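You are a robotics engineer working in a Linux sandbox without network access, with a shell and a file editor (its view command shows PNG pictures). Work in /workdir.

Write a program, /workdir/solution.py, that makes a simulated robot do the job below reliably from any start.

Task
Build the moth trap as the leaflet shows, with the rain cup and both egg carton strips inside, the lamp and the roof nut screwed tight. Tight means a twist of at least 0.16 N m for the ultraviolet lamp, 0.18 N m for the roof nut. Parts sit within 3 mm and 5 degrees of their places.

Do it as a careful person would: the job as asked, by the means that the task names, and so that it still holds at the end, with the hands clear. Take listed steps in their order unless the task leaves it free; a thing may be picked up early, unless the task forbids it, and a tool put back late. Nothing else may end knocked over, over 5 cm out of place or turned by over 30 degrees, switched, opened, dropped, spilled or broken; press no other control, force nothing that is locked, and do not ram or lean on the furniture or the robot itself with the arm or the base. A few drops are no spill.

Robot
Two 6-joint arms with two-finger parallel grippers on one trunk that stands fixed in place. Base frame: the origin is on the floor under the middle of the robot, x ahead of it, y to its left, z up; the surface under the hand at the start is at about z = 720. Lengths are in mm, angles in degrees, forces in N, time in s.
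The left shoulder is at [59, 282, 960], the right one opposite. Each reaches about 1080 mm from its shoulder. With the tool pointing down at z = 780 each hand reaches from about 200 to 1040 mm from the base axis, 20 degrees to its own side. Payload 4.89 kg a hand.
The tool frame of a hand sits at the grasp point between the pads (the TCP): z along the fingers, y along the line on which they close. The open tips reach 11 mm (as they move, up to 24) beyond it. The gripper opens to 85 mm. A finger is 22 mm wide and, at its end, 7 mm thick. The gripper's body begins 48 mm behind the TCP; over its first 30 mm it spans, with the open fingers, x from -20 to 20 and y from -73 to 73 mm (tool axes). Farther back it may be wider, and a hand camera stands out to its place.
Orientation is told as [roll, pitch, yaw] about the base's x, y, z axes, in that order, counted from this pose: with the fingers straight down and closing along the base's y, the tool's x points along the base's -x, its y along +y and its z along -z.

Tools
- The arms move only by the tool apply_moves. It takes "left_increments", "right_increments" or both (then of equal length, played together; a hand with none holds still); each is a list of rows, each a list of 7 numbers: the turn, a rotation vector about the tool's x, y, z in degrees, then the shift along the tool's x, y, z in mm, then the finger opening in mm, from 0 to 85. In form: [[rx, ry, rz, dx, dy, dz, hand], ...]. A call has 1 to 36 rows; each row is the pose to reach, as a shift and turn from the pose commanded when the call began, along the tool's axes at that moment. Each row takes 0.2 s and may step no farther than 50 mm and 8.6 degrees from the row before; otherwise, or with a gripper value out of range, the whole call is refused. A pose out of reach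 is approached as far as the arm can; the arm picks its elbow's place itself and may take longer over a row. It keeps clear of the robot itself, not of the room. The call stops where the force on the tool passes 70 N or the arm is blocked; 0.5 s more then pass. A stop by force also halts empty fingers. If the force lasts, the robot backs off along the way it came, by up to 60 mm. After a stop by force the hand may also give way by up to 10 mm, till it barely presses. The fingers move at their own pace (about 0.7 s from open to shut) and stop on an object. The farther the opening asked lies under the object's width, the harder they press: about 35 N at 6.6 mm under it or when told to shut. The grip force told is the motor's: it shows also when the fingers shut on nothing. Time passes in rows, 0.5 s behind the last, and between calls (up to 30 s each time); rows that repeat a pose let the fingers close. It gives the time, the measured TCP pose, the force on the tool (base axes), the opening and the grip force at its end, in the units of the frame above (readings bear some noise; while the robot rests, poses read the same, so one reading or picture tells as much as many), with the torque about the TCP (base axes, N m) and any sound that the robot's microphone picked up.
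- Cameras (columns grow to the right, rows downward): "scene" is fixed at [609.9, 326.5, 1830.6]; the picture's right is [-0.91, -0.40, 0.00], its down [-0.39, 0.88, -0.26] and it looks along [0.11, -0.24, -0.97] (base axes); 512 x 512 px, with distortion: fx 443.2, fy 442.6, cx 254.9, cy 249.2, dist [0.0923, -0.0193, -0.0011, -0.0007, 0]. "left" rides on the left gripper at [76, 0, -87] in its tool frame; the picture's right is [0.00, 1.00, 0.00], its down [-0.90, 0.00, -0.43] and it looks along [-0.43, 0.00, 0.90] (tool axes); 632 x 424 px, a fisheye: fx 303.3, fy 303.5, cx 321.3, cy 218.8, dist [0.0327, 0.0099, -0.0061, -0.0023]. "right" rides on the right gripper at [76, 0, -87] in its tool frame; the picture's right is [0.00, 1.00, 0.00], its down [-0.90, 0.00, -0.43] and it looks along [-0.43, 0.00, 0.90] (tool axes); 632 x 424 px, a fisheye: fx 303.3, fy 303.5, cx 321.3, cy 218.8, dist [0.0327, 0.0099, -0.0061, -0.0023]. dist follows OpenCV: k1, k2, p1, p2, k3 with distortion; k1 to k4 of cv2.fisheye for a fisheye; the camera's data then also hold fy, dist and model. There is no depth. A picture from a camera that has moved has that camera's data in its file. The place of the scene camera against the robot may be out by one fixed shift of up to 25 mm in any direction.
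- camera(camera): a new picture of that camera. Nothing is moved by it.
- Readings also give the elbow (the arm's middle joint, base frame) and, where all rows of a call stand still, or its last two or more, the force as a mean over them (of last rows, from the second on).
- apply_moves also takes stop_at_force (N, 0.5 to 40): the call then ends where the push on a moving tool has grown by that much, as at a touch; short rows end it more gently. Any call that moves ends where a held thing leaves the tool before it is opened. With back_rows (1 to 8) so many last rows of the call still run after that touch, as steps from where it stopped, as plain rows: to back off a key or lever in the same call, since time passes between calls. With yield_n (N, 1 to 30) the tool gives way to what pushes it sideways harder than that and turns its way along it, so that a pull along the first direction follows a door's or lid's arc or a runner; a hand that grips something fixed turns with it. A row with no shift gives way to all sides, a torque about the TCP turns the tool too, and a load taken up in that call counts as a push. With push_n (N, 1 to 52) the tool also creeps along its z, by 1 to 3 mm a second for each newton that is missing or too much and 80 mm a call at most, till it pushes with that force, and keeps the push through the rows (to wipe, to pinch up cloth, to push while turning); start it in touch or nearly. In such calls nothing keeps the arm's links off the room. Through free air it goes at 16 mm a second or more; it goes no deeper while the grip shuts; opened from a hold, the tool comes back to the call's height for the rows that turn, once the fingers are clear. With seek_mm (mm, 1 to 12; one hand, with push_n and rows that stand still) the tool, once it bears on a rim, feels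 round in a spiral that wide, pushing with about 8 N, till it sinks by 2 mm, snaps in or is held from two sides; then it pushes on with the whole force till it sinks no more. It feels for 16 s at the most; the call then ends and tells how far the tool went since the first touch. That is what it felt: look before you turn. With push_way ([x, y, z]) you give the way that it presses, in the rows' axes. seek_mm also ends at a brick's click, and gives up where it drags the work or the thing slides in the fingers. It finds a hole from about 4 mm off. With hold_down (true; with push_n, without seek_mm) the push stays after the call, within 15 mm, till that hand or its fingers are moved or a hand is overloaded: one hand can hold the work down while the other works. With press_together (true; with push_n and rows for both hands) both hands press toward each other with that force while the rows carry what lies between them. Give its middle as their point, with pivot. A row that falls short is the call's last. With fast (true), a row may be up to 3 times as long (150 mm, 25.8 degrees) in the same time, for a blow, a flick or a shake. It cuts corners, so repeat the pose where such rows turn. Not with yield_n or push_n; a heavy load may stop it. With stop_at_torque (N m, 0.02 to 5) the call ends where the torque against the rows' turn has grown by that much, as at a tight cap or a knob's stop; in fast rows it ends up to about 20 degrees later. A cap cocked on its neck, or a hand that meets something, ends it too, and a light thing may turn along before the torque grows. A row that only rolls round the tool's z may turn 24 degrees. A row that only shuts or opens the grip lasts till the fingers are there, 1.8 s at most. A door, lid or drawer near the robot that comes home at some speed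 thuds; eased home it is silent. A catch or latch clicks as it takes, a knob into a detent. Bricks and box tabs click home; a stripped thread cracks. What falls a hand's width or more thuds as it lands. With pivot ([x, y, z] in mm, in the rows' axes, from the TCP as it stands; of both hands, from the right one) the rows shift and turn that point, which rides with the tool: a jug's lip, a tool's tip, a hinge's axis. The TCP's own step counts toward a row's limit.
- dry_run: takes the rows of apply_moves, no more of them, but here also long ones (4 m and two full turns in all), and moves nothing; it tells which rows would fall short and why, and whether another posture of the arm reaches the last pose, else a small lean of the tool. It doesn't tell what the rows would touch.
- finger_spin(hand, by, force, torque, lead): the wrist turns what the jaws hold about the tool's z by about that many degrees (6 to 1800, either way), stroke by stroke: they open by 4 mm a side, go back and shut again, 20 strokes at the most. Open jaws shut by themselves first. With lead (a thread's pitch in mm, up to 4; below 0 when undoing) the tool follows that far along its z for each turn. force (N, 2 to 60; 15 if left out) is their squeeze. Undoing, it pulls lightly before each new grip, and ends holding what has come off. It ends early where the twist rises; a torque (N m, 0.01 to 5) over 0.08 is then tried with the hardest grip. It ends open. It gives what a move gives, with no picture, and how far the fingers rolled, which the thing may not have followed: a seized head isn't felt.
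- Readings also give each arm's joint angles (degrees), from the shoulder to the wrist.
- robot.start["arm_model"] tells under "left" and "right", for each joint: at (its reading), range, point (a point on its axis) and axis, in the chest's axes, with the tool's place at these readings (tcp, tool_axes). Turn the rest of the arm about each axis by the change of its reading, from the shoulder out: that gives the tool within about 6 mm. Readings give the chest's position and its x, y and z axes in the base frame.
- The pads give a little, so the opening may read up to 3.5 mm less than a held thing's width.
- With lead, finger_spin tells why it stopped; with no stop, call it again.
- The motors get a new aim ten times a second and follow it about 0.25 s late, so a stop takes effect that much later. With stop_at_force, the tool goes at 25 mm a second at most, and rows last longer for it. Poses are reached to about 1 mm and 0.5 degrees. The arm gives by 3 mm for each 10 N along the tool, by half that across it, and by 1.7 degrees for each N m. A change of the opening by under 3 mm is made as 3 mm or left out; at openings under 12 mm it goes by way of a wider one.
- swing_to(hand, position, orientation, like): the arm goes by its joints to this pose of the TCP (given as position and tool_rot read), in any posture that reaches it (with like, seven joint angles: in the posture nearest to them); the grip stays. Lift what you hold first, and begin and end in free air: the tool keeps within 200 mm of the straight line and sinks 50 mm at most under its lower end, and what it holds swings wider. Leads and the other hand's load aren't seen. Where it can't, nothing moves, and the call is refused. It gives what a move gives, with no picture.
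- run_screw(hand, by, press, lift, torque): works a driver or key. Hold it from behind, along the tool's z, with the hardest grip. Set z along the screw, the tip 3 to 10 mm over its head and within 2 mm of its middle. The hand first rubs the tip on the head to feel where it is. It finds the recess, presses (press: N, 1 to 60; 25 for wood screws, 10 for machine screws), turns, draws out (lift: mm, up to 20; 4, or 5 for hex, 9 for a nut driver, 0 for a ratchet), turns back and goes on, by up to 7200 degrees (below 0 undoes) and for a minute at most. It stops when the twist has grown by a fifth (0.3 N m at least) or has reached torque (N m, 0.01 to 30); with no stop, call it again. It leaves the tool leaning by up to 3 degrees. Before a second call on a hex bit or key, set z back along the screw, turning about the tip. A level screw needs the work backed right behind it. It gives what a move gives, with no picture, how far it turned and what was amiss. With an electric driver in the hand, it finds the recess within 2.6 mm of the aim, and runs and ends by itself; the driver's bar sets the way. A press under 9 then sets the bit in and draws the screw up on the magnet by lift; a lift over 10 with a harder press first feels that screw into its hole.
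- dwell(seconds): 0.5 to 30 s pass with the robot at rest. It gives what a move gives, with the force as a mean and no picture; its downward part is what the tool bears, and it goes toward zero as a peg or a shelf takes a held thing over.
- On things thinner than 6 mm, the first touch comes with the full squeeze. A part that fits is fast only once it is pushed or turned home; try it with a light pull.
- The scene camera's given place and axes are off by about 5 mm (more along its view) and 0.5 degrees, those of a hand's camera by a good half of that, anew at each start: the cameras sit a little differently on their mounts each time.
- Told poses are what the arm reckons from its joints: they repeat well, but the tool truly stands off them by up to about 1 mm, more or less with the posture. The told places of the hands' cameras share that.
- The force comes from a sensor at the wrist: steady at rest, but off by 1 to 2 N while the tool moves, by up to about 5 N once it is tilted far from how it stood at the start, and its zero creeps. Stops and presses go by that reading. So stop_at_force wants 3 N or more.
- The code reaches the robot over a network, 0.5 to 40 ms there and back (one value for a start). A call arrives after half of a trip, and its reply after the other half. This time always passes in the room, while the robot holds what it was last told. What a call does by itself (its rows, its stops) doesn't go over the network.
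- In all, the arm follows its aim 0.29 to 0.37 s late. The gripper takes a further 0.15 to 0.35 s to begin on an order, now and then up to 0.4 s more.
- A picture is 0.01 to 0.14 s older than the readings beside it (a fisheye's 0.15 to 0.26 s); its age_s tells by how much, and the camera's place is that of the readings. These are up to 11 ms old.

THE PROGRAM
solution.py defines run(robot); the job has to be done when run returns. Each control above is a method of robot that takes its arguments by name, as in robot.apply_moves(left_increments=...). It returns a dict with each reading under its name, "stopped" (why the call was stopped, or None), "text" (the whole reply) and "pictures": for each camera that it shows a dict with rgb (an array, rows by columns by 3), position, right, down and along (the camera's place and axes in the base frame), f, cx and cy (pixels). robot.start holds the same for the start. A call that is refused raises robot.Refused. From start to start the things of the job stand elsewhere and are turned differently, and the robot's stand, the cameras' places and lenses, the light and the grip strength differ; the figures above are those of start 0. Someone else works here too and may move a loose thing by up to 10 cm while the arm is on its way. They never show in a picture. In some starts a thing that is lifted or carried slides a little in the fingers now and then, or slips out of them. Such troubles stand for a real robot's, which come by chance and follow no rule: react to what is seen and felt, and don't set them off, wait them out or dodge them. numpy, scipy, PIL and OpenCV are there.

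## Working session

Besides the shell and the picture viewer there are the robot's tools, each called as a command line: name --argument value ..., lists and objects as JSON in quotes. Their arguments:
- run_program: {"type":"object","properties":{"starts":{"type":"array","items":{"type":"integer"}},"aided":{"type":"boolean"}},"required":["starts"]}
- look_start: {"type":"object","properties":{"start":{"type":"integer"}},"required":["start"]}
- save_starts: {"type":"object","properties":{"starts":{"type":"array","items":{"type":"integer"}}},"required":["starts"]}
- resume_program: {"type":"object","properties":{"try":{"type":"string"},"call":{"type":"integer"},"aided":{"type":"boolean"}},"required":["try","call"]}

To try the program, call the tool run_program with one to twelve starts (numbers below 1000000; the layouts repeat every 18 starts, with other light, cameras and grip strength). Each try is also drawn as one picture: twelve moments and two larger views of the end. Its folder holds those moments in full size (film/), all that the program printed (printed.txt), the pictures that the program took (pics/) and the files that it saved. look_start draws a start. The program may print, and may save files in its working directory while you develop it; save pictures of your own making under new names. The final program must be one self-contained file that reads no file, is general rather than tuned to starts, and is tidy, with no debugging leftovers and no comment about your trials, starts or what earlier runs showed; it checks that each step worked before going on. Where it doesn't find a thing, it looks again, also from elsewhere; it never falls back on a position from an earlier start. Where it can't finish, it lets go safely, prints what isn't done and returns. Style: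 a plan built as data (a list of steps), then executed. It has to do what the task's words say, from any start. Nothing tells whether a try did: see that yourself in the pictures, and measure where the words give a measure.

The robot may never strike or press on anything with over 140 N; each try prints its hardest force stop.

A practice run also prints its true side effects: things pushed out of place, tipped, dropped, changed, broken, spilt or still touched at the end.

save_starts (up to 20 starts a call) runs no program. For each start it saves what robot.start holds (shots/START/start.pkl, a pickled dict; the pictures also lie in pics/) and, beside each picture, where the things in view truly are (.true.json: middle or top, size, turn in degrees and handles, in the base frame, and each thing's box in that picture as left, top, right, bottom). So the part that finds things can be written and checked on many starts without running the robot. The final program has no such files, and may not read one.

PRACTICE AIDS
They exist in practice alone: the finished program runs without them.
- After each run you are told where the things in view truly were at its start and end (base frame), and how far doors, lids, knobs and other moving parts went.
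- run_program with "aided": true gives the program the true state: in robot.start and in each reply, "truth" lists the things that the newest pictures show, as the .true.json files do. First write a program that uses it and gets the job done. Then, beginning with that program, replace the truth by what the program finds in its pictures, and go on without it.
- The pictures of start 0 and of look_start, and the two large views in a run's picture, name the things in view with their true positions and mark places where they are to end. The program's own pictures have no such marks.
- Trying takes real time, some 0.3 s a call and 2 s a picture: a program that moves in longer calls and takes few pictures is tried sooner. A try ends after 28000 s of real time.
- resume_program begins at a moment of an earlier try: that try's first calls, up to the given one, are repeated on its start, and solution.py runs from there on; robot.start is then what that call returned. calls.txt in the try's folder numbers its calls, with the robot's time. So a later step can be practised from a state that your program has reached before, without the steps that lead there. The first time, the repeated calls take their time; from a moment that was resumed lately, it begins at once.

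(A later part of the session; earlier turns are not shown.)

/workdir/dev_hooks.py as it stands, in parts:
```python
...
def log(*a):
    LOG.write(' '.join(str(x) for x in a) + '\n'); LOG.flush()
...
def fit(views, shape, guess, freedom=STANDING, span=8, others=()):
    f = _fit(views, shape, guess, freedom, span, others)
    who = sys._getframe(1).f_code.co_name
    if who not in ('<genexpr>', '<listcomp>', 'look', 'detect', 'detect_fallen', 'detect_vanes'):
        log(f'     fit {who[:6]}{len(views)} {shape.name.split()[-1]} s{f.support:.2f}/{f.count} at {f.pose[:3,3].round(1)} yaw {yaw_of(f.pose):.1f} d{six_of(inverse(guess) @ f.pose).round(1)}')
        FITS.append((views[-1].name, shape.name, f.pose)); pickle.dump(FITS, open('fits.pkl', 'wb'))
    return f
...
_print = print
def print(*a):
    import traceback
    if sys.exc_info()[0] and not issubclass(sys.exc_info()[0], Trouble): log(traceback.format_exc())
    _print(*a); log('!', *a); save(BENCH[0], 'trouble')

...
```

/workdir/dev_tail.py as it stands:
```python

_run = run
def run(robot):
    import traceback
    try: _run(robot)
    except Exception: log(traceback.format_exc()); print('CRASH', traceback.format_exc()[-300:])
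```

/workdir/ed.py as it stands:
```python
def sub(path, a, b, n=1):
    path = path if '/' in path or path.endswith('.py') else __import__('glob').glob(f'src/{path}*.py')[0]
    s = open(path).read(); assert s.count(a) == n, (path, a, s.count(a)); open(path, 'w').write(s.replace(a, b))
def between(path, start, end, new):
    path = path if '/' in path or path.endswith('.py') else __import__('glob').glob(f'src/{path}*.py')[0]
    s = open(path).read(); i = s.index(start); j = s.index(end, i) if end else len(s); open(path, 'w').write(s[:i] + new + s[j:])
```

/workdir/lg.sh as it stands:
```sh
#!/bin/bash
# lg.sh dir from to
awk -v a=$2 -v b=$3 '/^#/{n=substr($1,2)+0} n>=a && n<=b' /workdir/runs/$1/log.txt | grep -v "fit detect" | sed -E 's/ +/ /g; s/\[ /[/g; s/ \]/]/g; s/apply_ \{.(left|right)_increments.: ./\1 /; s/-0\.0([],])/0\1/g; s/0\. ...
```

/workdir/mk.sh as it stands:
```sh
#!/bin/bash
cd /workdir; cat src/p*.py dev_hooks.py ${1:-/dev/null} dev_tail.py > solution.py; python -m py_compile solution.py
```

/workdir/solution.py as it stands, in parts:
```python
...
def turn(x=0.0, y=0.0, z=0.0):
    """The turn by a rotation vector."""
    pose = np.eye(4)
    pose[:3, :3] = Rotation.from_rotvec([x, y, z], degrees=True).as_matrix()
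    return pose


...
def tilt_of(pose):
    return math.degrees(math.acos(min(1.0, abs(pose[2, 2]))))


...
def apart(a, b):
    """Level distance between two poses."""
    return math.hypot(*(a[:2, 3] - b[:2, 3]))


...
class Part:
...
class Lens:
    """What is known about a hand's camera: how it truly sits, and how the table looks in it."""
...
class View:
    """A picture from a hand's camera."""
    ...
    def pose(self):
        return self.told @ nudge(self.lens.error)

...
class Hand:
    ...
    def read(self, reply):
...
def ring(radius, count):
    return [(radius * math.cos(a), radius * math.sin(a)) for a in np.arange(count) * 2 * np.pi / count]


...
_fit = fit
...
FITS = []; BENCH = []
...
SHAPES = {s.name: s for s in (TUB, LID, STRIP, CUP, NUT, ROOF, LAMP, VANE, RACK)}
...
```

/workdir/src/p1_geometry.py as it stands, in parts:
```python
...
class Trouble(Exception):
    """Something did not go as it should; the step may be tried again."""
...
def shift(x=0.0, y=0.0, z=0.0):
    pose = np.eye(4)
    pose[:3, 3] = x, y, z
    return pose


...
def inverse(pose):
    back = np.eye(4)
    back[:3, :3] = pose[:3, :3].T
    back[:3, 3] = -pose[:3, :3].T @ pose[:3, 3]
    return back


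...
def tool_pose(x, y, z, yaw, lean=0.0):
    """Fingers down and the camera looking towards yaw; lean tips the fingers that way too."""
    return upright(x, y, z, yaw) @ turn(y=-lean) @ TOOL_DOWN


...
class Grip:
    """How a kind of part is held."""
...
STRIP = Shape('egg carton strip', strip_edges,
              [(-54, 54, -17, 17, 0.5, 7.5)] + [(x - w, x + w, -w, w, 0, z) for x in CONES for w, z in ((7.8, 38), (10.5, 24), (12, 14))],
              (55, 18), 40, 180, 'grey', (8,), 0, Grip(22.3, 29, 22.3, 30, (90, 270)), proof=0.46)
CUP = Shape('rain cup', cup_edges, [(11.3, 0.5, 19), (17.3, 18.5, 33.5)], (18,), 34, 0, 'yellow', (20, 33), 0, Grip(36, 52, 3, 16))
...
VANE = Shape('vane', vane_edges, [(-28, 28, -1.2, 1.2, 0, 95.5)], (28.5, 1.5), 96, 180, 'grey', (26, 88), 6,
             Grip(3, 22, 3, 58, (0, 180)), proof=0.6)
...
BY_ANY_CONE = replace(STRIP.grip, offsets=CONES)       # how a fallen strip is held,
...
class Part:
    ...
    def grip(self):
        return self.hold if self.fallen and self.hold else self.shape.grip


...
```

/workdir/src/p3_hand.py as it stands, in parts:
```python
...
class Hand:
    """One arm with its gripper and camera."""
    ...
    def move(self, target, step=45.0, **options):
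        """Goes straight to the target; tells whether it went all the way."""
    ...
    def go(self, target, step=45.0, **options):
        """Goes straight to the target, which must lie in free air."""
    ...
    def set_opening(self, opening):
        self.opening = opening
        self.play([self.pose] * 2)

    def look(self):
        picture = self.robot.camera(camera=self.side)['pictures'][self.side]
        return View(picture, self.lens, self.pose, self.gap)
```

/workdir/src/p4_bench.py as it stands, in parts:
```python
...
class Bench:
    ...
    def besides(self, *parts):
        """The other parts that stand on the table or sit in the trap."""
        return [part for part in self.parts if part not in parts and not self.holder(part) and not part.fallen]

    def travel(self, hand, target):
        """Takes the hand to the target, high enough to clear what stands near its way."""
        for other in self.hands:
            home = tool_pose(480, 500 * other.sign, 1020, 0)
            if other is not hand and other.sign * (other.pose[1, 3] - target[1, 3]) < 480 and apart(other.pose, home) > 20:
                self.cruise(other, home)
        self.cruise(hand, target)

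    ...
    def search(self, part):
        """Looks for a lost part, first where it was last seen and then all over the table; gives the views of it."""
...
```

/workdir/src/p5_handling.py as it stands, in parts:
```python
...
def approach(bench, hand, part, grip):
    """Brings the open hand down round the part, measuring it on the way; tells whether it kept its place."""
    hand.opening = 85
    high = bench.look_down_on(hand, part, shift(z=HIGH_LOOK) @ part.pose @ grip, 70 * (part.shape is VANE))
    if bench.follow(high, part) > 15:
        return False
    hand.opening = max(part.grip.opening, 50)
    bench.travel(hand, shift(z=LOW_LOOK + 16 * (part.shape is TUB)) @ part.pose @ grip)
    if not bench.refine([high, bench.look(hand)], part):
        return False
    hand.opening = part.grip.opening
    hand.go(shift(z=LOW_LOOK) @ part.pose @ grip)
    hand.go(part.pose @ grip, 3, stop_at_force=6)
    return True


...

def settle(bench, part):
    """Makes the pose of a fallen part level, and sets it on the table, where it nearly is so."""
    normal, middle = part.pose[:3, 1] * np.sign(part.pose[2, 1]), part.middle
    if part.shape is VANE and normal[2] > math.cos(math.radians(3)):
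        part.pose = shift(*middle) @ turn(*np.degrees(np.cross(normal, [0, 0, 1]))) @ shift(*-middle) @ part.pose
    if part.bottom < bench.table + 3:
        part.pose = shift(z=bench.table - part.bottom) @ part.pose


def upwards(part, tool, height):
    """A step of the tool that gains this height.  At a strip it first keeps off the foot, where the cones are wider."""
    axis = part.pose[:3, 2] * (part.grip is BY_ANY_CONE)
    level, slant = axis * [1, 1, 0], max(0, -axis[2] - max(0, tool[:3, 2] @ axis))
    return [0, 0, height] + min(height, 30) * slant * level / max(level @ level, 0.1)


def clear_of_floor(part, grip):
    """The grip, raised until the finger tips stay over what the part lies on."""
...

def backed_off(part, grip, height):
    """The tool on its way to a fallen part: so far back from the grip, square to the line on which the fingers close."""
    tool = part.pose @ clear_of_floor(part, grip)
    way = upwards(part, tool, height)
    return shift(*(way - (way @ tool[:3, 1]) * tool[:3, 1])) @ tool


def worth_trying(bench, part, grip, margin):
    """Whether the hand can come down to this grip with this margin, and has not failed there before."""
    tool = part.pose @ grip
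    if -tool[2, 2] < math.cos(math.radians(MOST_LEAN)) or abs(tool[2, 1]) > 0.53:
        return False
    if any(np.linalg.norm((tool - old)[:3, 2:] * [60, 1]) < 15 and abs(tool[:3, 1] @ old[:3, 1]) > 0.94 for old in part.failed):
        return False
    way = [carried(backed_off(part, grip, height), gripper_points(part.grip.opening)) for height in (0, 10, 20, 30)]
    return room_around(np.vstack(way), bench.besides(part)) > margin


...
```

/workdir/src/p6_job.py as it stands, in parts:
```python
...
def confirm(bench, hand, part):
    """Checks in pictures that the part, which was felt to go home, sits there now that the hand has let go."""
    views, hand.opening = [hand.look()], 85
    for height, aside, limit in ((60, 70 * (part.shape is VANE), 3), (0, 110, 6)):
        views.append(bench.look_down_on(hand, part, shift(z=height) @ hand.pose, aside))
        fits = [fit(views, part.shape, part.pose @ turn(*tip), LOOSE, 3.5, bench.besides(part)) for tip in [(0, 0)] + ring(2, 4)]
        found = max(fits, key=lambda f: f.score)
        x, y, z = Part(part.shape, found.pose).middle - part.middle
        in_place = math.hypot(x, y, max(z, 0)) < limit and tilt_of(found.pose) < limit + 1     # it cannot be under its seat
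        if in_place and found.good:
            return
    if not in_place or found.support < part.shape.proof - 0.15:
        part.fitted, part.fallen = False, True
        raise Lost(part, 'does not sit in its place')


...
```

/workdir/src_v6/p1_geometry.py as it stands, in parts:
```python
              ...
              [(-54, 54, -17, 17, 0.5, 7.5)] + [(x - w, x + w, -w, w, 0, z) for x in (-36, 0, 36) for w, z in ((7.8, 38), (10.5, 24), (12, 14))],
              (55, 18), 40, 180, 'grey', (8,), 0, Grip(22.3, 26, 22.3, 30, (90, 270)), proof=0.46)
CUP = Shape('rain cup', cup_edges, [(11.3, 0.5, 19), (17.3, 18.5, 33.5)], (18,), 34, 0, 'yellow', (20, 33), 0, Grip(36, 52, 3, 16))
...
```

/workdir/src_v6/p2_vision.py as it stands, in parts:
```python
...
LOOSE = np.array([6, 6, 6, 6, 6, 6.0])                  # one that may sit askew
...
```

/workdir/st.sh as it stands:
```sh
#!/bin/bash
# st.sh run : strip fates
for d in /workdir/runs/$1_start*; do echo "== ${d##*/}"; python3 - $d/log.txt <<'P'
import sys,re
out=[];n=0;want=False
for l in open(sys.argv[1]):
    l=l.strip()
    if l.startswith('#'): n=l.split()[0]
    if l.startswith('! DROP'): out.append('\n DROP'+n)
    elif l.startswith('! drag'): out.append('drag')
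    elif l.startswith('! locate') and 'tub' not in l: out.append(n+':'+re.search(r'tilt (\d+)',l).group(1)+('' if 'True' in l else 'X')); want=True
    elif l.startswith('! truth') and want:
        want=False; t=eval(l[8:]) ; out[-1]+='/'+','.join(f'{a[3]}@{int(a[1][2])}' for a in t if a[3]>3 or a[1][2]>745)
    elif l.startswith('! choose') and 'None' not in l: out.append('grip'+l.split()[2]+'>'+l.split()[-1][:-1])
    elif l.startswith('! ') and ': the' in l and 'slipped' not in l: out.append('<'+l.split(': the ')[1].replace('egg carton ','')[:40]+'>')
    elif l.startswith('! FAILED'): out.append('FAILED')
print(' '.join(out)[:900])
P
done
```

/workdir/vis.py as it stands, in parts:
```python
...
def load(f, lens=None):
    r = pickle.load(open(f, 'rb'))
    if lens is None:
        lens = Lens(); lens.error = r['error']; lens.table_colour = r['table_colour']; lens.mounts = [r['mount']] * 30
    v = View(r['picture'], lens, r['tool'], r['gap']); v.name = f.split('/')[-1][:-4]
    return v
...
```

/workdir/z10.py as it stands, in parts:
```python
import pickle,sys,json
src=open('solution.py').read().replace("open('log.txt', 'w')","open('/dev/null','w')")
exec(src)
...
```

```bash
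cd /workdir && cat > rel.py <<'EOF'
from vis import *
import sys,re
for d in sorted(glob.glob('runs/03[0-6]_*')):
    L=[l for l in open(d+'/log.txt') if l.startswith('#') or 'left 5' in l]
    for i,l in enumerate(L):
        if 'left 5 ' in l and i+3<len(L) and 'look' in L[i+3]:
            g=re.search(r'gap([\d.]+) gf([\d.]+)',L[i+1]); F=re.search(r'F\[(.*?)\]',L[i+1]).group(1).split(); F2=re.search(r'F\[(.*?)\]',L[i+2]).group(1).split()
            n=L[i+3].split()[-1]
            v=load(f'{d}/{n}.pkl')
            held=v.tool@inverse(tool_pose(0,0,55.5,90))
            a=fit([v],STRIP,held,LOOSE/2,3.5); b=fit([v],STRIP,shift(z=-42)@held,LOOSE/2,3.5)
            print(d[5:],n,g.groups(),F[2],F2[2],f'held {a.support:.2f}/{a.count} down {b.support:.2f}/{b.count}')
EOF
python rel.py
```

```text
030_start44 092r ('26.0', '0.1') 0.6 -0.1 held 0.34/42 down 0.76/113
030_start44 117r ('25.5', '0.0') 0.4 -0.2 held 0.25/31 down 0.83/124
030_start44 554r ('54.1', '0.0') -0.5 -0.9 held 0.09/11 down 0.04/6
030_start45 100l ('26.4', '0.1') 0.4 -0.3 held 0.41/51 down 0.66/97
030_start45 127r ('26.1', '0.1') 0.3 -0.7 held 0.33/42 down 0.69/102
030_start45 721r ('54.5', '0.1') 0.4 -0.6 held 0.08/10 down 0.05/8
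030_start46 092r ('25.6', '0.0') 1.4 0.6 held 0.34/41 down 0.85/126
030_start46 156r ('26.5', '0.2') 1.5 0.1 held 0.49/59 down 0.77/117
030_start46 613r ('54.4', '0.0') 1. 0.2 held 0.08/10 down 0.04/7
030_start47 092r ('26.5', '0.0') 0.2 -0.5 held 0.33/39 down 0.75/111
030_start47 120l ('26.5', '0.0') 0.7 -0.6 held 0.39/47 down 0.80/119
030_start48 079r ('26.2', '0.1') 0.7 0.2 held 0.31/37 down 0.89/135
030_start48 123l ('25.9', '0.1') 0.4 -0.1 held 0.26/31 down 0.76/112
030_start49 092r ('26.5', '0.1') 0.4 -0.1 held 0.20/25 down 0.77/118
030_start49 116r ('25.9', '0.1') 0.9 0.1 held 0.21/26 down 0.69/102
030_start49 977r ('54.0', '0.1') 0.3 -0.3 held 0.06/8 down 0.02/3
031_start51 118r ('25.5', '0.2') -0.1 0.1 held 0.31/38 down 0.68/101
031_start51 142r ('25.5', '0.0') -0.4 -0.1 held 0.29/35 down 0.53/79
031_start51 501r ('54.9', '0.1') 0.1 -0.2 held 0.07/9 down 0.04/6
031_start52 138l ('25.8', '0.1') 0. -1.1 held 0.42/50 down 0.66/98
031_start52 165r ('26.5', '0.1') -0.3 -1.1 held 0.22/29 down 0.69/105
031_start52 788r ('54.4', '0.0') -2.1 -1.7 held 0.07/9 down 0.05/7
031_start53 094l ('25.5', '0.1') 1.2 0.6 held 0.47/56 down 0.80/122
031_start53 121r ('26.0', '0.0') 0.3 -0.1 held 0.50/60 down 0.75/115
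031_start54 134r ('26.0', '0.1') 0.2 -0.2 held 0.25/31 down 0.83/123
031_start54 161l ('26.0', '0.1') -0.1 -0.5 held 0.28/34 down 0.70/105
031_start54 680r ('54.0', '0.1') 0.5 0. held 0.08/10 down 0.04/6
031_start55 177r ('26.0', '0.0') 0. -0.9 held 0.43/52 down 0.62/91
031_start55 245r ('26.5', '0.1') -0.5 -1.4 held 0.46/56 down 0.66/100
031_start55 836r ('54.0', '0.0') -0.6 -0.9 held 0.11/14 down 0.11/18
032_start57 109l ('26.0', '0.1') 0.8 0.1 held 0.27/34 down 0.66/98
032_start57 183r ('26.0', '0.0') -0.6 -0.5 held 0.21/25 down 0.78/116
032_start58 201r ('25.5', '0.1') 0.2 0.4 held 0.29/36 down 0.77/115
032_start58 231r ('26.0', '0.1') 0.6 0.1 held 0.40/48 down 0.86/132
032_start60 156r ('26.0', '0.1') 0.2 -0.5 held 0.41/52 down 0.79/118
032_start60 186r ('25.7', '0.0') 0.1 -0.3 held 0.24/29 down 0.56/87
032_start61 175r ('26.5', '0.0') 0.3 -1. held 0.19/23 down 0.86/132
032_start61 202r ('26.0', '0.2') 0.1 -0.4 held 0.38/47 down 0.66/99
032_start62 107r ('26.4', '0.0') -0.4 -1.1 held 0.41/51 down 0.71/106
032_start62 131r ('26.0', '0.0') -0.3 -0.6 held 0.20/25 down 0.84/126
032_start63 129r ('26.2', '0.1') 0.4 -0.6 held 0.43/52 down 0.70/104
032_start63 283r ('25.9', '0.1') -0.3 -0.3 held 0.37/45 down 0.75/115
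034_start50 181r ('28.9', '0.0') 0. -0.6 held 0.52/64 down 0.73/106
034_start50 316l ('29.1', '0.1') 1. 0.6 held 0.40/49 down 0.68/99
034_start63 092r ('29.1', '0.1') 0.5 -0.4 held 0.41/52 down 0.79/115
036_start52 118r ('29.6', '0.2') -0.2 -1.3 held 0.36/44 down 0.62/90
036_start52 156l ('28.9', '0.0') 0.3 -0.9 held 0.36/45 down 0.71/103
036_start56 216r ('29.2', '0.0') 1.5 0.1 held 0.41/51 down 0.64/97
036_start56 242r ('28.9', '0.0') 0.4 -0.2 held 0.41/50 down 0.68/100
036_start59 354r ('28.4', '0.0') 0.4 -0.6 held 0.67/79 down 0.23/34
036_start59 398r ('29.7', '0.0') 2.8 -1.2 held 0.73/88 down 0.30/43
036_start63 209l ('29.1', '0.1') -0.6 -1.1 held 0.36/43 down 0.45/66
036_start63 298r ('29.1', '0.0') -0.3 -0.5 held 0.35/43 down 0.73/107
```

```bash
cd /workdir && sed -n '393,398p' runs/036_start59/calls.txt | cut -c1-150; cat > body_rel.py <<'EOF'

def run(robot):
    h = Hand(robot, 'right'); h.opening = 0
    home = h.pose
    def where(tag):
        h.look(); _print(tag, 'gap', h.gap, 'F', h.force, [(t['centre'], t['tilt']) for t in h.truth if 'strip' in t['name']][:2])
    where('start')
    for opening in (26, 25, 27.5, 26, 29):
        h.set_opening(opening); where(f'open {opening}')
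        h.go(shift(z=25) @ home, 8); where('  up')
        h.move(home, 2, stop_at_force=5)
        h.set_opening(0); where('  shut')
EOF
./mk.sh body_rel.py
```

```text
393 1003.5 s camera
394 1004.7 s apply_moves
395 1008.3 s apply_moves
396 1011.2 s apply_moves
397 1013.3 s apply_moves
398 1013.3 s camera
```

resume_program --try "036_start59" --call 395 --aided true

```text
start 59: the program ran to its end; ended at 1052 s after 36 calls; force stops 0; side effects: trap carton is still touched; picture: runs/037_start59/film.png
truly, at the start (base frame, mm): moth trap tub middle [876.0, 148.0, 757.0], turned -127.0 degrees; egg carton strip middle [972.0, -155.0, 740.0], turned 49.0 degrees; egg carton strip middle [711.0, -335.0, 740.0], turned 51.0 degrees; rain cup middle [614.0, -25.0, 737.0], turned 68.0 degrees; funnel lid middle [851.0, 514.0, 748.0], turned -56.0 degrees; vane middle [650.0, 558.0, 774.0], turned -94.0 degrees; vane middle [647.0, 516.0, 774.0], turned -94.0 degrees; vane middle [643.0, 475.0, 774.0], turned -94.0 degrees; vane middle [640.0, 433.0, 774.0], turned -94.0 degrees; rain roof middle [810.0, -80.0, 730.0], turned -90.0 degrees; ultraviolet lamp middle [636.0, 381.0, 793.0], turned -94.0 degrees; roof nut middle [946.0, -58.0, 728.0], turned 112.0 degrees; vane rack middle [643.0, 469.0, 732.0], turned -94.0 degrees
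truly, at the end (base frame, mm): moth trap tub middle [715.0, 109.0, 757.0], turned -158.0 degrees; egg carton strip middle [735.0, 63.0, 744.0], turned -158.0 degrees; egg carton strip middle [697.0, 155.0, 744.0], turned -158.0 degrees; rain cup middle [715.0, 110.0, 741.0], turned 59.0 degrees; funnel lid middle [851.0, 514.0, 748.0], turned -56.0 degrees; vane middle [650.0, 558.0, 774.0], turned -94.0 degrees; vane middle [647.0, 516.0, 774.0], turned -94.0 degrees; vane middle [643.0, 475.0, 774.0], turned -94.0 degrees; vane middle [640.0, 433.0, 774.0], turned -94.0 degrees; rain roof middle [810.0, -80.0, 730.0], turned -91.0 degrees; ultraviolet lamp middle [636.0, 381.0, 793.0], turned -94.0 degrees; roof nut middle [946.0, -58.0, 728.0], turned 112.0 degrees; vane rack middle [643.0, 469.0, 732.0], turned -94.0 degrees
start gap 21.6 F [ 0.1 -0.7  0.8] [([735.0, 63.0, 744.0], 0), ([697.0, 155.0, 744.0], 0)]
open 26 gap 26.0 F [ 0.2 -0.5  0. ] [([735.0, 63.0, 744.0], 0), ([697.0, 155.0, 744.0], 0)]
  up gap 26.0 F [ 0.2  0.1 -0.4] [([735.0, 63.0, 744.0], 0), ([697.0, 155.0, 744.0], 0)]
  shut gap 21.1 F [ 0.3 -0.1  0.4] [([735.0, 63.0, 744.0], 0), ([697.0, 155.0, 744.0], 0)]
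open 25 gap 25.5 F [-0.2  0.   0.2] [([735.0, 64.0, 744.0], 0), ([697.0, 155.0, 744.0], 0)]
  up gap 25.5 F [ 0.3 -0.5 -0.7] [([735.0, 64.0, 744.0], 0), ([697.0, 155.0, 744.0], 0)]
  shut gap 21.6 F [ 0.2 -0.2  0.6] [([735.0, 63.0, 744.0], 0), ([697.0, 155.0, 744.0], 0)]
open 27.5 gap 27.3 F [ 0.3 -0.2  0.1] [([735.0, 63.0, 744.0], 0), ([697.0, 155.0, 744.0], 0)]
  up gap 27.3 F [ 0.6 -0.8 -0.6] [([735.0, 63.0, 744.0], 0), ([697.0, 155.0, 744.0], 0)]
  shut gap 21.1 F [ 0.3 -0.5  0.1] [([735.0, 64.0, 744.0], 0), ([697.0, 155.0, 744.0], 0)]
open 26 gap 26.0 F [ 0.3 -0.5  0.3] [([735.0, 64.0, 744.0], 0), ([697.0, 155.0, 744.0], 0)]
  up gap 26.0 F [ 0.3 -0.5 -0.6] [([735.0, 64.0, 744.0], 0), ([697.0, 155.0, 744.0], 0)]
  shut gap 21.6 F [ 0.  -0.4  0.6] [([735.0, 63.0, 744.0], 0), ([697.0, 155.0, 744.0], 0)]
open 29 gap 29.3 F [ 0.1 -0.5  0.7] [([735.0, 63.0, 744.0], 0), ([697.0, 155.0, 744.0], 0)]
  up gap 29.3 F [ 0.2  0.3 -0.8] [([735.0, 63.0, 744.0], 0), ([697.0, 155.0, 744.0], 0)]
  shut gap 21.1 F [-0.4  0.   0.6] [([735.0, 63.0, 744.0], 0), ([697.0, 155.0, 744.0], 0)]
```

```bash
cd /workdir && sed -i 's/(26, 25, 27.5, 26, 29)/(29, 30, 31, 33)/' body_rel.py && ./mk.sh body_rel.py
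```

```text
(no output)
```

resume_program --try "036_start59" --call 395 --aided true

```text
start 59: the program ran to its end; ended at 1043 s after 29 calls; force stops 0; side effects: trap carton is still touched; picture: runs/038_start59/film.png
truly, at the start (base frame, mm): moth trap tub middle [876.0, 148.0, 757.0], turned -127.0 degrees; egg carton strip middle [972.0, -155.0, 740.0], turned 49.0 degrees; egg carton strip middle [711.0, -335.0, 740.0], turned 51.0 degrees; rain cup middle [614.0, -25.0, 737.0], turned 68.0 degrees; funnel lid middle [851.0, 514.0, 748.0], turned -56.0 degrees; vane middle [650.0, 558.0, 774.0], turned -94.0 degrees; vane middle [647.0, 516.0, 774.0], turned -94.0 degrees; vane middle [643.0, 475.0, 774.0], turned -94.0 degrees; vane middle [640.0, 433.0, 774.0], turned -94.0 degrees; rain roof middle [810.0, -80.0, 730.0], turned -90.0 degrees; ultraviolet lamp middle [636.0, 381.0, 793.0], turned -94.0 degrees; roof nut middle [946.0, -58.0, 728.0], turned 112.0 degrees; vane rack middle [643.0, 469.0, 732.0], turned -94.0 degrees
truly, at the end (base frame, mm): moth trap tub middle [715.0, 109.0, 757.0], turned -158.0 degrees; egg carton strip middle [735.0, 64.0, 744.0], turned -158.0 degrees; egg carton strip middle [697.0, 155.0, 744.0], turned -158.0 degrees; rain cup middle [715.0, 110.0, 741.0], turned 59.0 degrees; funnel lid middle [851.0, 514.0, 748.0], turned -56.0 degrees; vane middle [650.0, 558.0, 774.0], turned -94.0 degrees; vane middle [647.0, 516.0, 774.0], turned -94.0 degrees; vane middle [643.0, 475.0, 774.0], turned -94.0 degrees; vane middle [640.0, 433.0, 774.0], turned -94.0 degrees; rain roof middle [810.0, -80.0, 730.0], turned -91.0 degrees; ultraviolet lamp middle [636.0, 381.0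, 793.0], turned -94.0 degrees; roof nut middle [946.0, -58.0, 728.0], turned 112.0 degrees; vane rack middle [643.0, 469.0, 732.0], turned -94.0 degrees
start gap 21.6 F [ 0.1 -0.7  0.8] [([735.0, 63.0, 744.0], 0), ([697.0, 155.0, 744.0], 0)]
open 29 gap 29.7 F [-0.3  0.6  2.4] [([734.0, 64.0, 744.0], 0), ([697.0, 155.0, 744.0], 0)]
  up gap 29.7 F [ 0.7 -0.3 -0.7] [([735.0, 64.0, 768.0], 0), ([697.0, 155.0, 744.0], 0)]
  shut gap 20.9 F [ 0.4 -0.4  0.2] [([735.0, 64.0, 744.0], 0), ([697.0, 155.0, 744.0], 0)]
open 30 gap 29.7 F [ 0.1 -0.3  0.2] [([735.0, 64.0, 744.0], 0), ([697.0, 155.0, 744.0], 0)]
  up gap 29.7 F [ 0.4 -0.2 -1.1] [([735.0, 64.0, 744.0], 0), ([697.0, 155.0, 744.0], 0)]
  shut gap 21.1 F [ 0.  -0.7  0.5] [([735.0, 64.0, 744.0], 0), ([697.0, 155.0, 744.0], 0)]
open 31 gap 31.2 F [ 0.6 -0.1  1.1] [([735.0, 64.0, 744.0], 0), ([697.0, 155.0, 744.0], 0)]
  up gap 31.2 F [ 0.6 -0.6 -0.7] [([735.0, 64.0, 744.0], 0), ([697.0, 155.0, 744.0], 0)]
  shut gap 21.6 F [0.1 0.  0.2] [([735.0, 64.0, 744.0], 0), ([697.0, 155.0, 744.0], 0)]
open 33 gap 33.2 F [0.3 0.2 2.7] [([735.0, 64.0, 744.0], 0), ([697.0, 155.0, 744.0], 0)]
  up gap 33.2 F [ 0.2 -0.2 -0.8] [([735.0, 64.0, 744.0], 0), ([697.0, 155.0, 744.0], 0)]
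  shut gap 20.9 F [ 0.4 -0.3  0.2] [([735.0, 64.0, 744.0], 0), ([697.0, 155.0, 744.0], 0)]
```

```bash
cd /workdir && cp -r src src_v7 && cat ed.py f2.py && sed -n 1,210p src/p2_vision.py | grep -n "def match" -A48
```

```text
def sub(path, a, b, n=1):
    path = path if '/' in path or path.endswith('.py') else __import__('glob').glob(f'src/{path}*.py')[0]
    s = open(path).read(); assert s.count(a) == n, (path, a, s.count(a)); open(path, 'w').write(s.replace(a, b))
def between(path, start, end, new):
    path = path if '/' in path or path.endswith('.py') else __import__('glob').glob(f'src/{path}*.py')[0]
    s = open(path).read(); i = s.index(start); j = s.index(end, i) if end else len(s); open(path, 'w').write(s[:i] + new + s[j:])
# f2.py dir:state : offline locate + grip choice
import pickle,sys,glob
exec(open('solution.py').read().replace("open('log.txt', 'w')","sys.stdout").replace("save(self, 'locate'); ","").replace("pickle.dump(FITS, open('fits.pkl', 'wb'))","0"))
class R: start=pickle.load(open('shots/8/start.pkl','rb'))
def load(f):
    r = pickle.load(open(f, 'rb')); lens = Lens(); lens.error = r['error']; lens.table_colour = r['table_colour']; lens.mounts = [r['mount']] * 30
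    v = View(r['picture'], lens, r['tool'], r['gap']); v.name = f[-8:-4]; return v
tell=lambda *a:0
class Stop(Exception): pass
def shut_on_fallen(*a): raise Stop
def drag_out(b,p):
    w,h,t=choose_drag(b,p); _print('  drag',w.round(),h.side,round(tilt_of(t)),round(yaw_of(t))); raise Stop
for a in sys.argv[1:]:
    d,n=a.split(':'); b=Bench(R()); st=pickle.load(open(f'runs/{d}/state_{n}.pkl','rb'))
    b.table,b.table_room=st['table'],st['room']; b.parts=[Part(SHAPES[k],*(r if len(r)==5 else (*r[:3],False,r[3]))) for k,*r in st['parts']]
    part=[p for p in b.parts if p.lost][-1]; part.fallen=not part.fitted
    views=[load(f) for f in [f for f in sorted(glob.glob(f'runs/{d}/[0-9]*[lr].pkl')) if int(f[-8:-5])<=int(n)][-3:]]
    _print(a)
    if b.locate(views,part,*part.middle[:2]) and part.fallen:
        if part.shape in (CUP,STRIP): _locate(b,views,b.fitted(TUB)[0],*b.fitted(TUB)[0].pose[:2,3])
        try: stand_up(b,part,views)
        except (Stop,Trouble) as e: _print('  ->',e or 'go')
169:def match(view, shape, pose, span, others=()):
170-    """Pairs the edges of a part, as far as they are in view, with those in the picture."""
171-    eye = view.pose[:3, 3]
172-    edges = shape.edges(carried(inverse(pose), eye))
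173-    points = carried(pose, edges[:, :3])
174-    seen = view.shows(points, shape is not PADS) & ~hidden(eye, points, pose, shape.solids)
175-    for other in others:
176-        if seen.any():
177-            seen &= ~hidden(eye, points, other.pose, other.shape.solids)
178-    edges = edges[seen]
179-    if not len(edges):
180-        return Match(view, edges[:, :3], edges[:, :2], edges[:, :2], 0)
181-    found, normals, strength = view.edges_near(edges, pose, span)
182-    clear = strength > 0.006
183-    return Match(view, edges[clear, :3], found[clear], normals[clear], len(edges))
184-
185-
186-def robust_step(misses, slopes, scale, prior, offset, trust=1.0):
187-    """One Gauss-Newton step that discounts outliers."""
188-    step = np.zeros(len(prior))
189-    for _ in range(6):
190-        weight = trust / (1 + ((misses + slopes @ step) / scale) ** 2) ** 2
191-        information = slopes.T @ (slopes * weight[:, None]) + np.diag(prior ** -2.0)
192-        step = -np.linalg.solve(information, slopes.T @ (weight * misses) + offset / prior ** 2)
193-    return step
194-
195-
196-@dataclass
197-class Fit:
198-    shape: Shape
199-    pose: np.ndarray
200-    expected: int               # edge samples in view
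201-    count: int                  # those of them that were found where they belong
202-
203-    @property
204-    def support(self):
205-        return self.count / max(1, self.expected)
206-
207-    @property
208-    def good(self):
209-        return self.support > self.shape.proof and self.count >= 16
210-
```

```bash
cd /workdir && cat > cf.py <<'EOF'
# confirm check on strips: variants of starting poses
import pickle,sys,glob,re
exec(open('solution.py').read().replace("open('log.txt', 'w')","open('/dev/null','w')").replace("pickle.dump(FITS, open('fits.pkl', 'wb'))","0"))
def load(f):
    r = pickle.load(open(f, 'rb')); lens = Lens(); lens.error = r['error']; lens.table_colour = r['table_colour']; lens.mounts = [r['mount']] * 30
    v = View(r['picture'], lens, r['tool'], r['gap']); v.name = f[-8:-4]; return v
for d in sys.argv[1:]:
  for m in re.finditer(r'===== egg carton strip state (\d+)', open(f'{d}/log.txt').read()):
    n=int(m.group(1)); st=pickle.load(open(f'{d}/state_{n}.pkl','rb'))
    parts=[Part(SHAPES[k],*r) for k,*r in st['parts']]
    fs=[f for f in sorted(glob.glob(f'{d}/[0-9]*[lr].pkl')) if n-6<=int(f[-8:-5])<=n]
    views=[load(f) for f in fs]
    part=min([p for p in parts if p.shape is STRIP and p.fitted],key=lambda p:apart(p.pose,views[0].tool))
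    others=[p for p in parts if p is not part]
    out=[]
    for vs in (views,views[1:]):
      for starts in ([turn(*t) for t in [(0,0)]+ring(2,4)], [turn()]+[turn(*t) for t in ring(2,4)]+[shift(*s,3) for s in ring(5,4)]):
        f=max((_fit(vs,STRIP,part.pose@s,LOOSE,3.5,others) for s in starts),key=lambda f:f.score)
        out.append(f'{f.support:.2f} {(Part(STRIP,f.pose).middle-part.middle).round(1)} t{tilt_of(f.pose):.1f}')
    _print(d[5:],n,len(views),' | '.join(out))
EOF
./mk.sh; python cf.py runs/036_* runs/032_start5[78] runs/032_start6[01] 2>&1 | sed 's/  */ /g'
```

```text
036_start52 123 3 0.88 [1.7 0.9 2.6] t1.0 | 0.88 [1.7 0.9 2.6] t1.0 | 0.93 [1.7 0.9 2.3] t0.9 | 0.93 [1.7 0.9 2.3] t0.9
036_start52 159 2 0.87 [0.5 0.8 2.1] t1.0 | 0.87 [0.5 0.8 2.1] t1.0 | 0.89 [0.4 1. 2.5] t1.0 | 0.89 [0.4 1. 2.5] t1.0
036_start56 221 3 0.79 [-1.2 -1.4 3.5] t1.3 | 0.79 [-1.2 -1.4 3.5] t1.3 | 0.89 [-1.2 -1.6 3.4] t1.3 | 0.89 [-1.2 -1.6 3.4] t1.3
036_start56 245 2 0.73 [ 0. -0. 2.6] t0.8 | 0.73 [ 0. -0. 2.6] t0.8 | 0.75 [ 0.2 -0.2 1.5] t0.4 | 0.75 [ 0.2 -0.2 1.5] t0.4
036_start59 357 2 0.48 [ 0.8 -2.3 1.7] t1.9 | 0.48 [ 0.8 -2.3 1.7] t1.9 | 0.94 [ 0.8 -2.2 1.8] t2.0 | 0.94 [ 0.8 -2.2 1.8] t2.0
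036_start59 403 3 0.53 [ 0.4 -0.7 -5.1] t4.8 | 0.60 [5.7 1. 4.3] t4.7 | 0.65 [ 0.6 -0.7 -6.1] t5.2 | 0.75 [5.6 1.1 4.6] t4.8
036_start63 214 3 0.86 [2.6 1.8 1.9] t0.9 | 0.87 [2.6 1.8 2. ] t0.9 | 0.92 [2.4 2. 2. ] t1.0 | 0.92 [2.4 2. 2. ] t1.0
036_start63 301 2 0.74 [ 0.8 -0.2 1.3] t0.5 | 0.74 [ 0.8 -0.2 1.3] t0.5 | 0.81 [ 0.5 -0.3 1.4] t0.4 | 0.81 [ 0.5 -0.3 1.4] t0.4
032_start57 112 2 0.89 [-0.1 -0.4 1.2] t1.0 | 0.89 [-0.1 -0.4 1.2] t1.0 | 0.94 [-0.1 -0.4 0.5] t1.2 | 0.94 [-0.1 -0.4 0.5] t1.2
032_start57 186 2 0.86 [-1.3 -0.2 1.6] t1.0 | 0.86 [-1.3 -0.2 1.6] t1.0 | 0.99 [-1.2 -0.2 2.1] t1.2 | 0.99 [-1.2 -0.2 2.1] t1.2
032_start58 204 2 0.78 [-0.1 -1.4 1.4] t0.7 | 0.78 [-0.1 -1.4 1.4] t0.7 | 0.95 [ 0. -1.8 1.9] t0.6 | 0.95 [ 0. -1.8 1.9] t0.6
032_start58 234 2 0.73 [ 1. -0.8 2. ] t1.2 | 0.73 [ 1. -0.8 2. ] t1.2 | 0.84 [ 1.3 -1.2 1. ] t0.8 | 0.84 [ 1.3 -1.2 1. ] t0.8
032_start60 159 2 0.86 [0.1 0.2 1.8] t0.6 | 0.86 [0.1 0.2 1.8] t0.6 | 0.96 [0.4 0. 3.8] t0.6 | 0.96 [0.4 0. 3.8] t0.6
032_start60 189 2 0.73 [ 0.2 -0.4 1.8] t0.2 | 0.73 [ 0.2 -0.4 1.8] t0.2 | 0.78 [ 0.1 -0.4 1. ] t0.2 | 0.78 [ 0.1 -0.4 1. ] t0.2
032_start61 180 3 0.87 [ 0. -0.4 4.6] t0.5 | 0.87 [ 0. -0.4 4.6] t0.5 | 0.87 [ 0.3 -0.4 3.5] t0.4 | 0.87 [ 0.3 -0.4 3.5] t0.4
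032_start61 205 2 0.83 [-0.2 0.1 2.3] t2.0 | 0.83 [-0.2 0.1 2.3] t2.0 | 0.98 [-0.2 0.1 2.3] t2.4 | 0.98 [-0.2 0.1 2.3] t2.4
```

```bash
cd /workdir && ./lg.sh 036_start59 232 241 420 | grep -v "^ fit\|truth"; ./lg.sh 036_start59 305 318 260 | grep -v "^ fit\|truth"; grep -h "other arm" runs/0[23]*/log.txt | sed -E 's/ +/ /g' | grep -o "p\[.*\] rot\[[^]]*\]" | sort | uniq | head -20; grep -l "other arm" runs/*/log.txt
```

```text
#232 t575 right 10r [-0.1,0.1,-69.7,0.3,-0.4,-0.2,85.0]'} -> p[685.2 -261.8 960.1] rot[0. -0.1 83.] F[0.1 -0.2 0.3] T[0.01 -0.01 -0.01] gap85.1 gf0.1 
#233 look 233r
#234 t579 right 19r [0.1,0,140,-0.5,0.3,-0.2,85.0]'} -> p[684.7 -261.4 960.6] rot[-0.1 -0.1 -56.9] F[0.4 -0.2 0.5] T[0.01 0.04 0.] gap85.1 gf0.0 
#235 look 235r
===== locate state 235
! locate egg carton strip True fallen [681.2 -263.6 731.7] tilt 101 15s
! choose 29 174 120 2s ('left','lean',49,52,'to',array([835.,-276.,720.]),0)
#236 t598 right 3r [0,0,0,-0.1,-0.1,-59.4,85.0]'} -> p[685. -260.9 1020.5] rot[-0.1 -0.1 -56.9] F[-0.1 -0.6 0.6] T[0.05 -0.02 0.01] gap85.1 gf0.0 
#237 t601 right 9r [-0.1,0,-56.9,-88.3,-302.3,1.2,85.0]'} -> p[479.2 -498.9 1019.5] rot[0.1 -0.1 -0.4] F[0.5 -0.2 0.3] T[0.04 0.08 -0.02] gap85.1 gf0.1 
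#238 t607 left 26r [-62.3,18.0,134.8,-152.2,-766.6,1.6,85.0]'} -> p[630.1 -267.9 1018.2] rot[0.8 49.6 -146.2] F[3.3 0.8 -1.3] T[0.01 0.13 0.08] gap85.1 gf0.0 
#239 t608 left 6r [0,-0.1,-0.1,-152.1,21.7,133.0,85.0]'} -> p[637.8 -277.2 915.6] rot[0.9 49.6 -146.1] F[2.3 0.1 -1.5] T[0.09 0.03 0.09] gap85.1 gf0.1 left hand out of reach,approached as far as the arm can: row 3 (row 3: the arm would meet the other arm; short by 19.0 mm and 0.0 degrees)
#240 t609 left 4r [0,-0.1,-0.1,-74.7,10.6,65.4,85.0]'} -> p[637.7 -277.2 915.9] rot[0.9 49.5 -146.1] F[2.3 0.2 -1.4] T[0.07 0.05 0.08] gap85.1 gf0.0 left hand out of reach,approached as far as the arm can: row 1 (row 1: the arm would meet the other arm; short by 33.0 mm and 0.0 degrees)
! lay egg carton strip 1 in its fence: the left arm fell short of its aim
===== trouble state 240
#241 t610 left 4r [0,0,0,78.4,-10.9,-68.7,85.0]'} -> p[629.8 -267.3 1020.3] rot[0.9 49.5 -146.1] F[2.7 0.1 -2.] T[0.11 0.03 0.11] gap85.1 gf0.0 
#305 look 305r
===== locate state 305
! locate egg carton strip True fallen [681. -263.6 731.7] tilt 101 16s
! choose 29 174 120 2s ('left','lean',49,52,'to',array([835.,-276.,720.]),0)
#306 t842 right 3r [0,0,0,0.1,-0.1,-60.3,85.0]'} -> p[680.9 -263.4 1019.8] rot[-0.1 0.1 -56.8] F[0.4 -0.2 -0.5] T[-0.01 0.02 -0.03] gap85.1 gf0.0 
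#307 t845 right 9r [0,-0.1,-56.8,-88.0,-297.7,0.2,85.0]'} -> p[478.9 -499. 1021.] rot[-0.3 0.1 -0.2] F[0.5 -0.1 -0.2] T[0.01 0.06 -0.02] gap85.1 gf0.1 
#308 t851 left 26r [-61.7,18.2,135.7,-143.3,-756.9,4.2,85.0]'} -> p[623.7 -257.3 1015.6] rot[0.3 48.8 -146.7] F[2.4 0.7 -1.2] T[0.02 0.09 0.04] gap85.1 gf0.0 
#309 t852 left 6r [0,0,-0.2,-148.1,-0.4,133.2,85.0]'} -> p[626. -255.2 815.9] rot[0.3 48.8 -146.7] F[2.8 0.2 -1.4] T[0.08 0.09 0.13] gap85.1 gf0.0 
#310 look 310l
#311 t854 left 2r [0,0,0,0,0,0,29.0]'} -> p[626.1 -255.3 816.] rot[0.3 48.8 -146.7] F[2.8 0.3 -1.3] T[0.07 0.09 0.11] gap29.7 gf0.1 
#312 t857 left 9r [-0.3,1.5,-0.4,-30.9,0.3,25.1,29.0]','stop_at_force': 6} -> p[625. -257.1 776.4] rot[1.2 50.5 -145.9] F[2.8 0.5 -1.9] T[0.08 0.03 0.09] gap29.7 gf0.1 
#313 t859 left 8r [-0.1,-0.2,0.1,-12.5,-0.5,16.5,29.0]','stop_at_force': 5} -> p[629.4 -253.7 756.3] rot[1.2 50.5 -145.9] F[2.5 0.4 -1.4] T[0.06 0.06 0.09] gap29.7 gf0.0 
#314 t863 left 16r [-0.1,-0.2,0.1,-6.8,0.2,7.5,29.0]','stop_at_force': 4} -> p[630.8 -253. 746.1] rot[1.4 50. -145.8] F[2.9 -0.1 -1.3] T[0.1 0.11 0.14] gap29.7 gf0.0 
#315 t865 left 2r [0,0,0,0,0,0,0]'} -> p[630.8 -253. 746.1] rot[1.4 50. -145.8] F[2.8 0.1 -1.] T[0.06 0.09 0.13] gap22.0 gf37.8 
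#316 t867 left 7r [0,0,0,23.0,0.5,-19.3,0]','stop_at_force': 40} -> p[630.7 -253.4 776.2] rot[1.3 50. -145.8] F[2.5 -0.1 -2.] T[0.13 0.01 0.11] gap22.0 gf37.3 
#317 t868 left 4r [0,0,0,50.9,1.0,-42.7,0]'} -> p[630.9 -253.2 842.5] rot[1.4 50. -145.8] F[2.5 0.3 -1.8] T[0.07 0.03 0.07] gap22.0 gf38.0 
#318 t874 left 23r [-1.9,-60.3,-127.6,74.2,130.4,91.4,0]'} -> p[800.2 -299. 842.6] rot[-0.1 -52.5 -30.2] F[2.9 0.6 1.4] T[0.02 0.36 -0.28] gap22.0 gf37.6 
p[ 636.8 -277.9 912.9] rot[ 1.3 51. -145.9]
p[ 636.9 -277.8 913.2] rot[ 1.3 50.9 -145.9]
p[ 637.1 -277.7 920.8] rot[ 1.6 50.7 -145.8]
p[ 637.3 -276.4 925.9] rot[ 1.1 50.8 -145.8]
p[ 637.3 -276.4 925.9] rot[ 1.2 50.7 -145.8]
p[ 637.3 -277.6 923. ] rot[ 1. 50.7 -146.1]
p[ 637.4 -277.5 923.3] rot[ 1.1 50.7 -146.1]
p[ 637.7 -277.2 915.9] rot[ 0.9 49.5 -146.1]
p[ 637.8 -277.2 915.6] rot[ 0.9 49.6 -146.1]
p[ 638. -277.6 920.1] rot[ 1.5 50.7 -145.8]
runs/036_start59/log.txt
```

```bash
cd /workdir && cat > e1.py <<'EOF'
from ed import *
sub('p1', "Grip(22.3, 29, 22.3, 30, (90, 270))", "Grip(22.3, 26, 22.3, 30, (90, 270))")
sub('p5', """    hand.go(part.pose @ grip, 3, stop_at_force=6)
    return True""", """    hand.move(part.pose @ grip, 3, stop_at_force=6)
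    if np.linalg.norm((hand.pose - part.pose @ grip)[:3, 3]) > 3:
        raise Trouble(f'the fingers do not get round the {part.shape.name}')
    return True""")
between('p5', "def backed_off(", "def worth_trying(", '''def backed_off(part, grip, height):
    """The tool on its way to a fallen part: so far back from the grip, square to the line on which the fingers close.
    At a lying cone the fingers come down beyond its narrow end, and then slide onto it."""
    tool = part.pose @ clear_of_floor(part, grip)
    way = upwards(part, tool, height) + part.pose[:3, 2] * [13, 13, 0] * (part.grip is BY_ANY_CONE and height > 0)
    return shift(*(way - (way @ tool[:3, 1]) * tool[:3, 1])) @ tool


''')
sub('p5', "for height in (0, 10, 20, 30)]", "for height in (0, 2, 10, 20, 30)]")
sub('p5', """    hand.opening = 85
    bench.travel(hand, backed_off(part, grip, 70))
""", """    hand.opening = 85
    part.failed.append(part.pose @ grip)
    bench.travel(hand, backed_off(part, grip, 70))
""")
sub('p5', """    settle(bench, part)
    part.failed.append(part.pose @ grip)
    hand.set_opening(part.grip.opening)
    stages = ((30, 5, 6), (10, 3, 5), (-3 * (part.shape is VANE), 0.7, 4))
""", """    settle(bench, part)
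    hand.set_opening(part.grip.opening)
    stages = ((30, 5, 6), (2 if part.grip is BY_ANY_CONE else 10, 3, 5), (-3 * (part.shape is VANE), 0.7, 4))
""")
sub('p6', """        fits = [fit(views, part.shape, part.pose @ turn(*tip), LOOSE, 3.5, bench.besides(part)) for tip in [(0, 0)] + ring(2, 4)]
        found = max(fits, key=lambda f: f.score)
""", """        found = max((fit(views, part.shape, part.pose @ guess, LOOSE, 3.5, bench.besides(part)) for guess in guesses),
                    key=lambda f: f.score)
""")
sub('p6', """    views, hand.opening = [hand.look()], 85
""", """    views, hand.opening = [hand.look()], 85
    guesses = [turn(*tip) for tip in [(0, 0)] + ring(2, 4)] + [shift(*aside, 3) for aside in ring(5, 4)]
""")
EOF
python e1.py && ./mk.sh body_strip.py && ./st.sh 036 | head -12
```

```text
== 036_start51

 DROP#100 #108:0/ 
 DROP#120 #130:115/116@740 grip29>90 <strip cannot be reached> #146:116/116@741 grip29>90 <strip cannot be reached> #161:116/116@740 grip29>90 <strip cannot be reached> #176:116/117@741 grip29>90 <strip cannot be reached> #196:116/116@740 grip56>64 #222:107/107@734 grip29>90 <strip cannot be reached> #237:107/107@734 grip29>90 <strip cannot be reached> #252:107/107@734 grip29>90 <strip cannot be reached> FAILED
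== 036_start52
<left arm was stopped: stopped in row 12 >
== 036_start56

 DROP#77 #85:1/0@751 grip29>0 #108:0/ 
 DROP#120 #128:55/60@748 grip56>55 #151:0/ 
 DROP#163 #171:1/0@751 grip29>0 #194:0/
== 036_start59Exception ignored on flushing sys.stdout:
BrokenPipeError: [Errno 32] Broken pipe
```

```bash
cd /workdir && cat > cf.py <<'EOF'
# confirm check: old and new starting poses
import pickle,sys,glob,re
exec(open('solution.py').read().replace("open('log.txt', 'w')","open('/dev/null','w')").replace("pickle.dump(FITS, open('fits.pkl', 'wb'))","0"))
def load(f):
    r = pickle.load(open(f, 'rb')); lens = Lens(); lens.error = r['error']; lens.table_colour = r['table_colour']; lens.mounts = [r['mount']] * 30
    v = View(r['picture'], lens, r['tool'], r['gap']); v.name = f[-8:-4]; return v
N=0
for d in sys.argv[1:]:
  for m in re.finditer(r'===== (egg carton strip|vane|rain cup|funnel lid|rain roof) state (\d+)', open(f'{d}/log.txt').read()):
    n=int(m.group(2)); st=pickle.load(open(f'{d}/state_{n}.pkl','rb')); sh=SHAPES[m.group(1)]
    parts=[Part(SHAPES[k],*r) for k,*r in st['parts']]
    fs=[f for f in sorted(glob.glob(f'{d}/[0-9]*[lr].pkl')) if n-6<=int(f[-8:-5])<=n]
    views=[load(f) for f in fs]; views=views[[v.gap<80 for v in views].index(True):] if any(v.gap<80 for v in views) else views
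    part=min([p for p in parts if p.shape is sh and p.fitted],key=lambda p:apart(p.pose,views[0].tool))
    others=[p for p in parts if p is not part]
    old=[_fit(views,sh,part.pose@turn(*t),LOOSE,3.5,others) for t in [(0,0)]+ring(2,4)]
    new=old+[_fit(views,sh,part.pose@shift(*s,3),LOOSE,3.5,others) for s in ring(5,4)]
    a,b=[max(x,key=lambda f:f.score) for x in (old,new)]; N+=1
    def tx(f):
        x,y,z=Part(sh,f.pose).middle-part.middle; return math.hypot(x,y,max(z,0)),tilt_of(f.pose),f.support
    if abs(tx(a)[0]-tx(b)[0])>0.7 or tx(b)[0]>4.5 or tx(b)[1]>4: _print(d[5:],n,sh.name,len(views),np.array(tx(a)),np.array(tx(b)))
_print(N)
EOF
time python cf.py runs/03[012]_* 2>&1 | sed 's/  */ /g'
```

```text
032_start61 180 egg carton strip 3 [4.6 0.52 0.87] [4.6 0.52 0.87]
105
real	0m33.443s
user	0m31.981s
sys	0m0.412s
```

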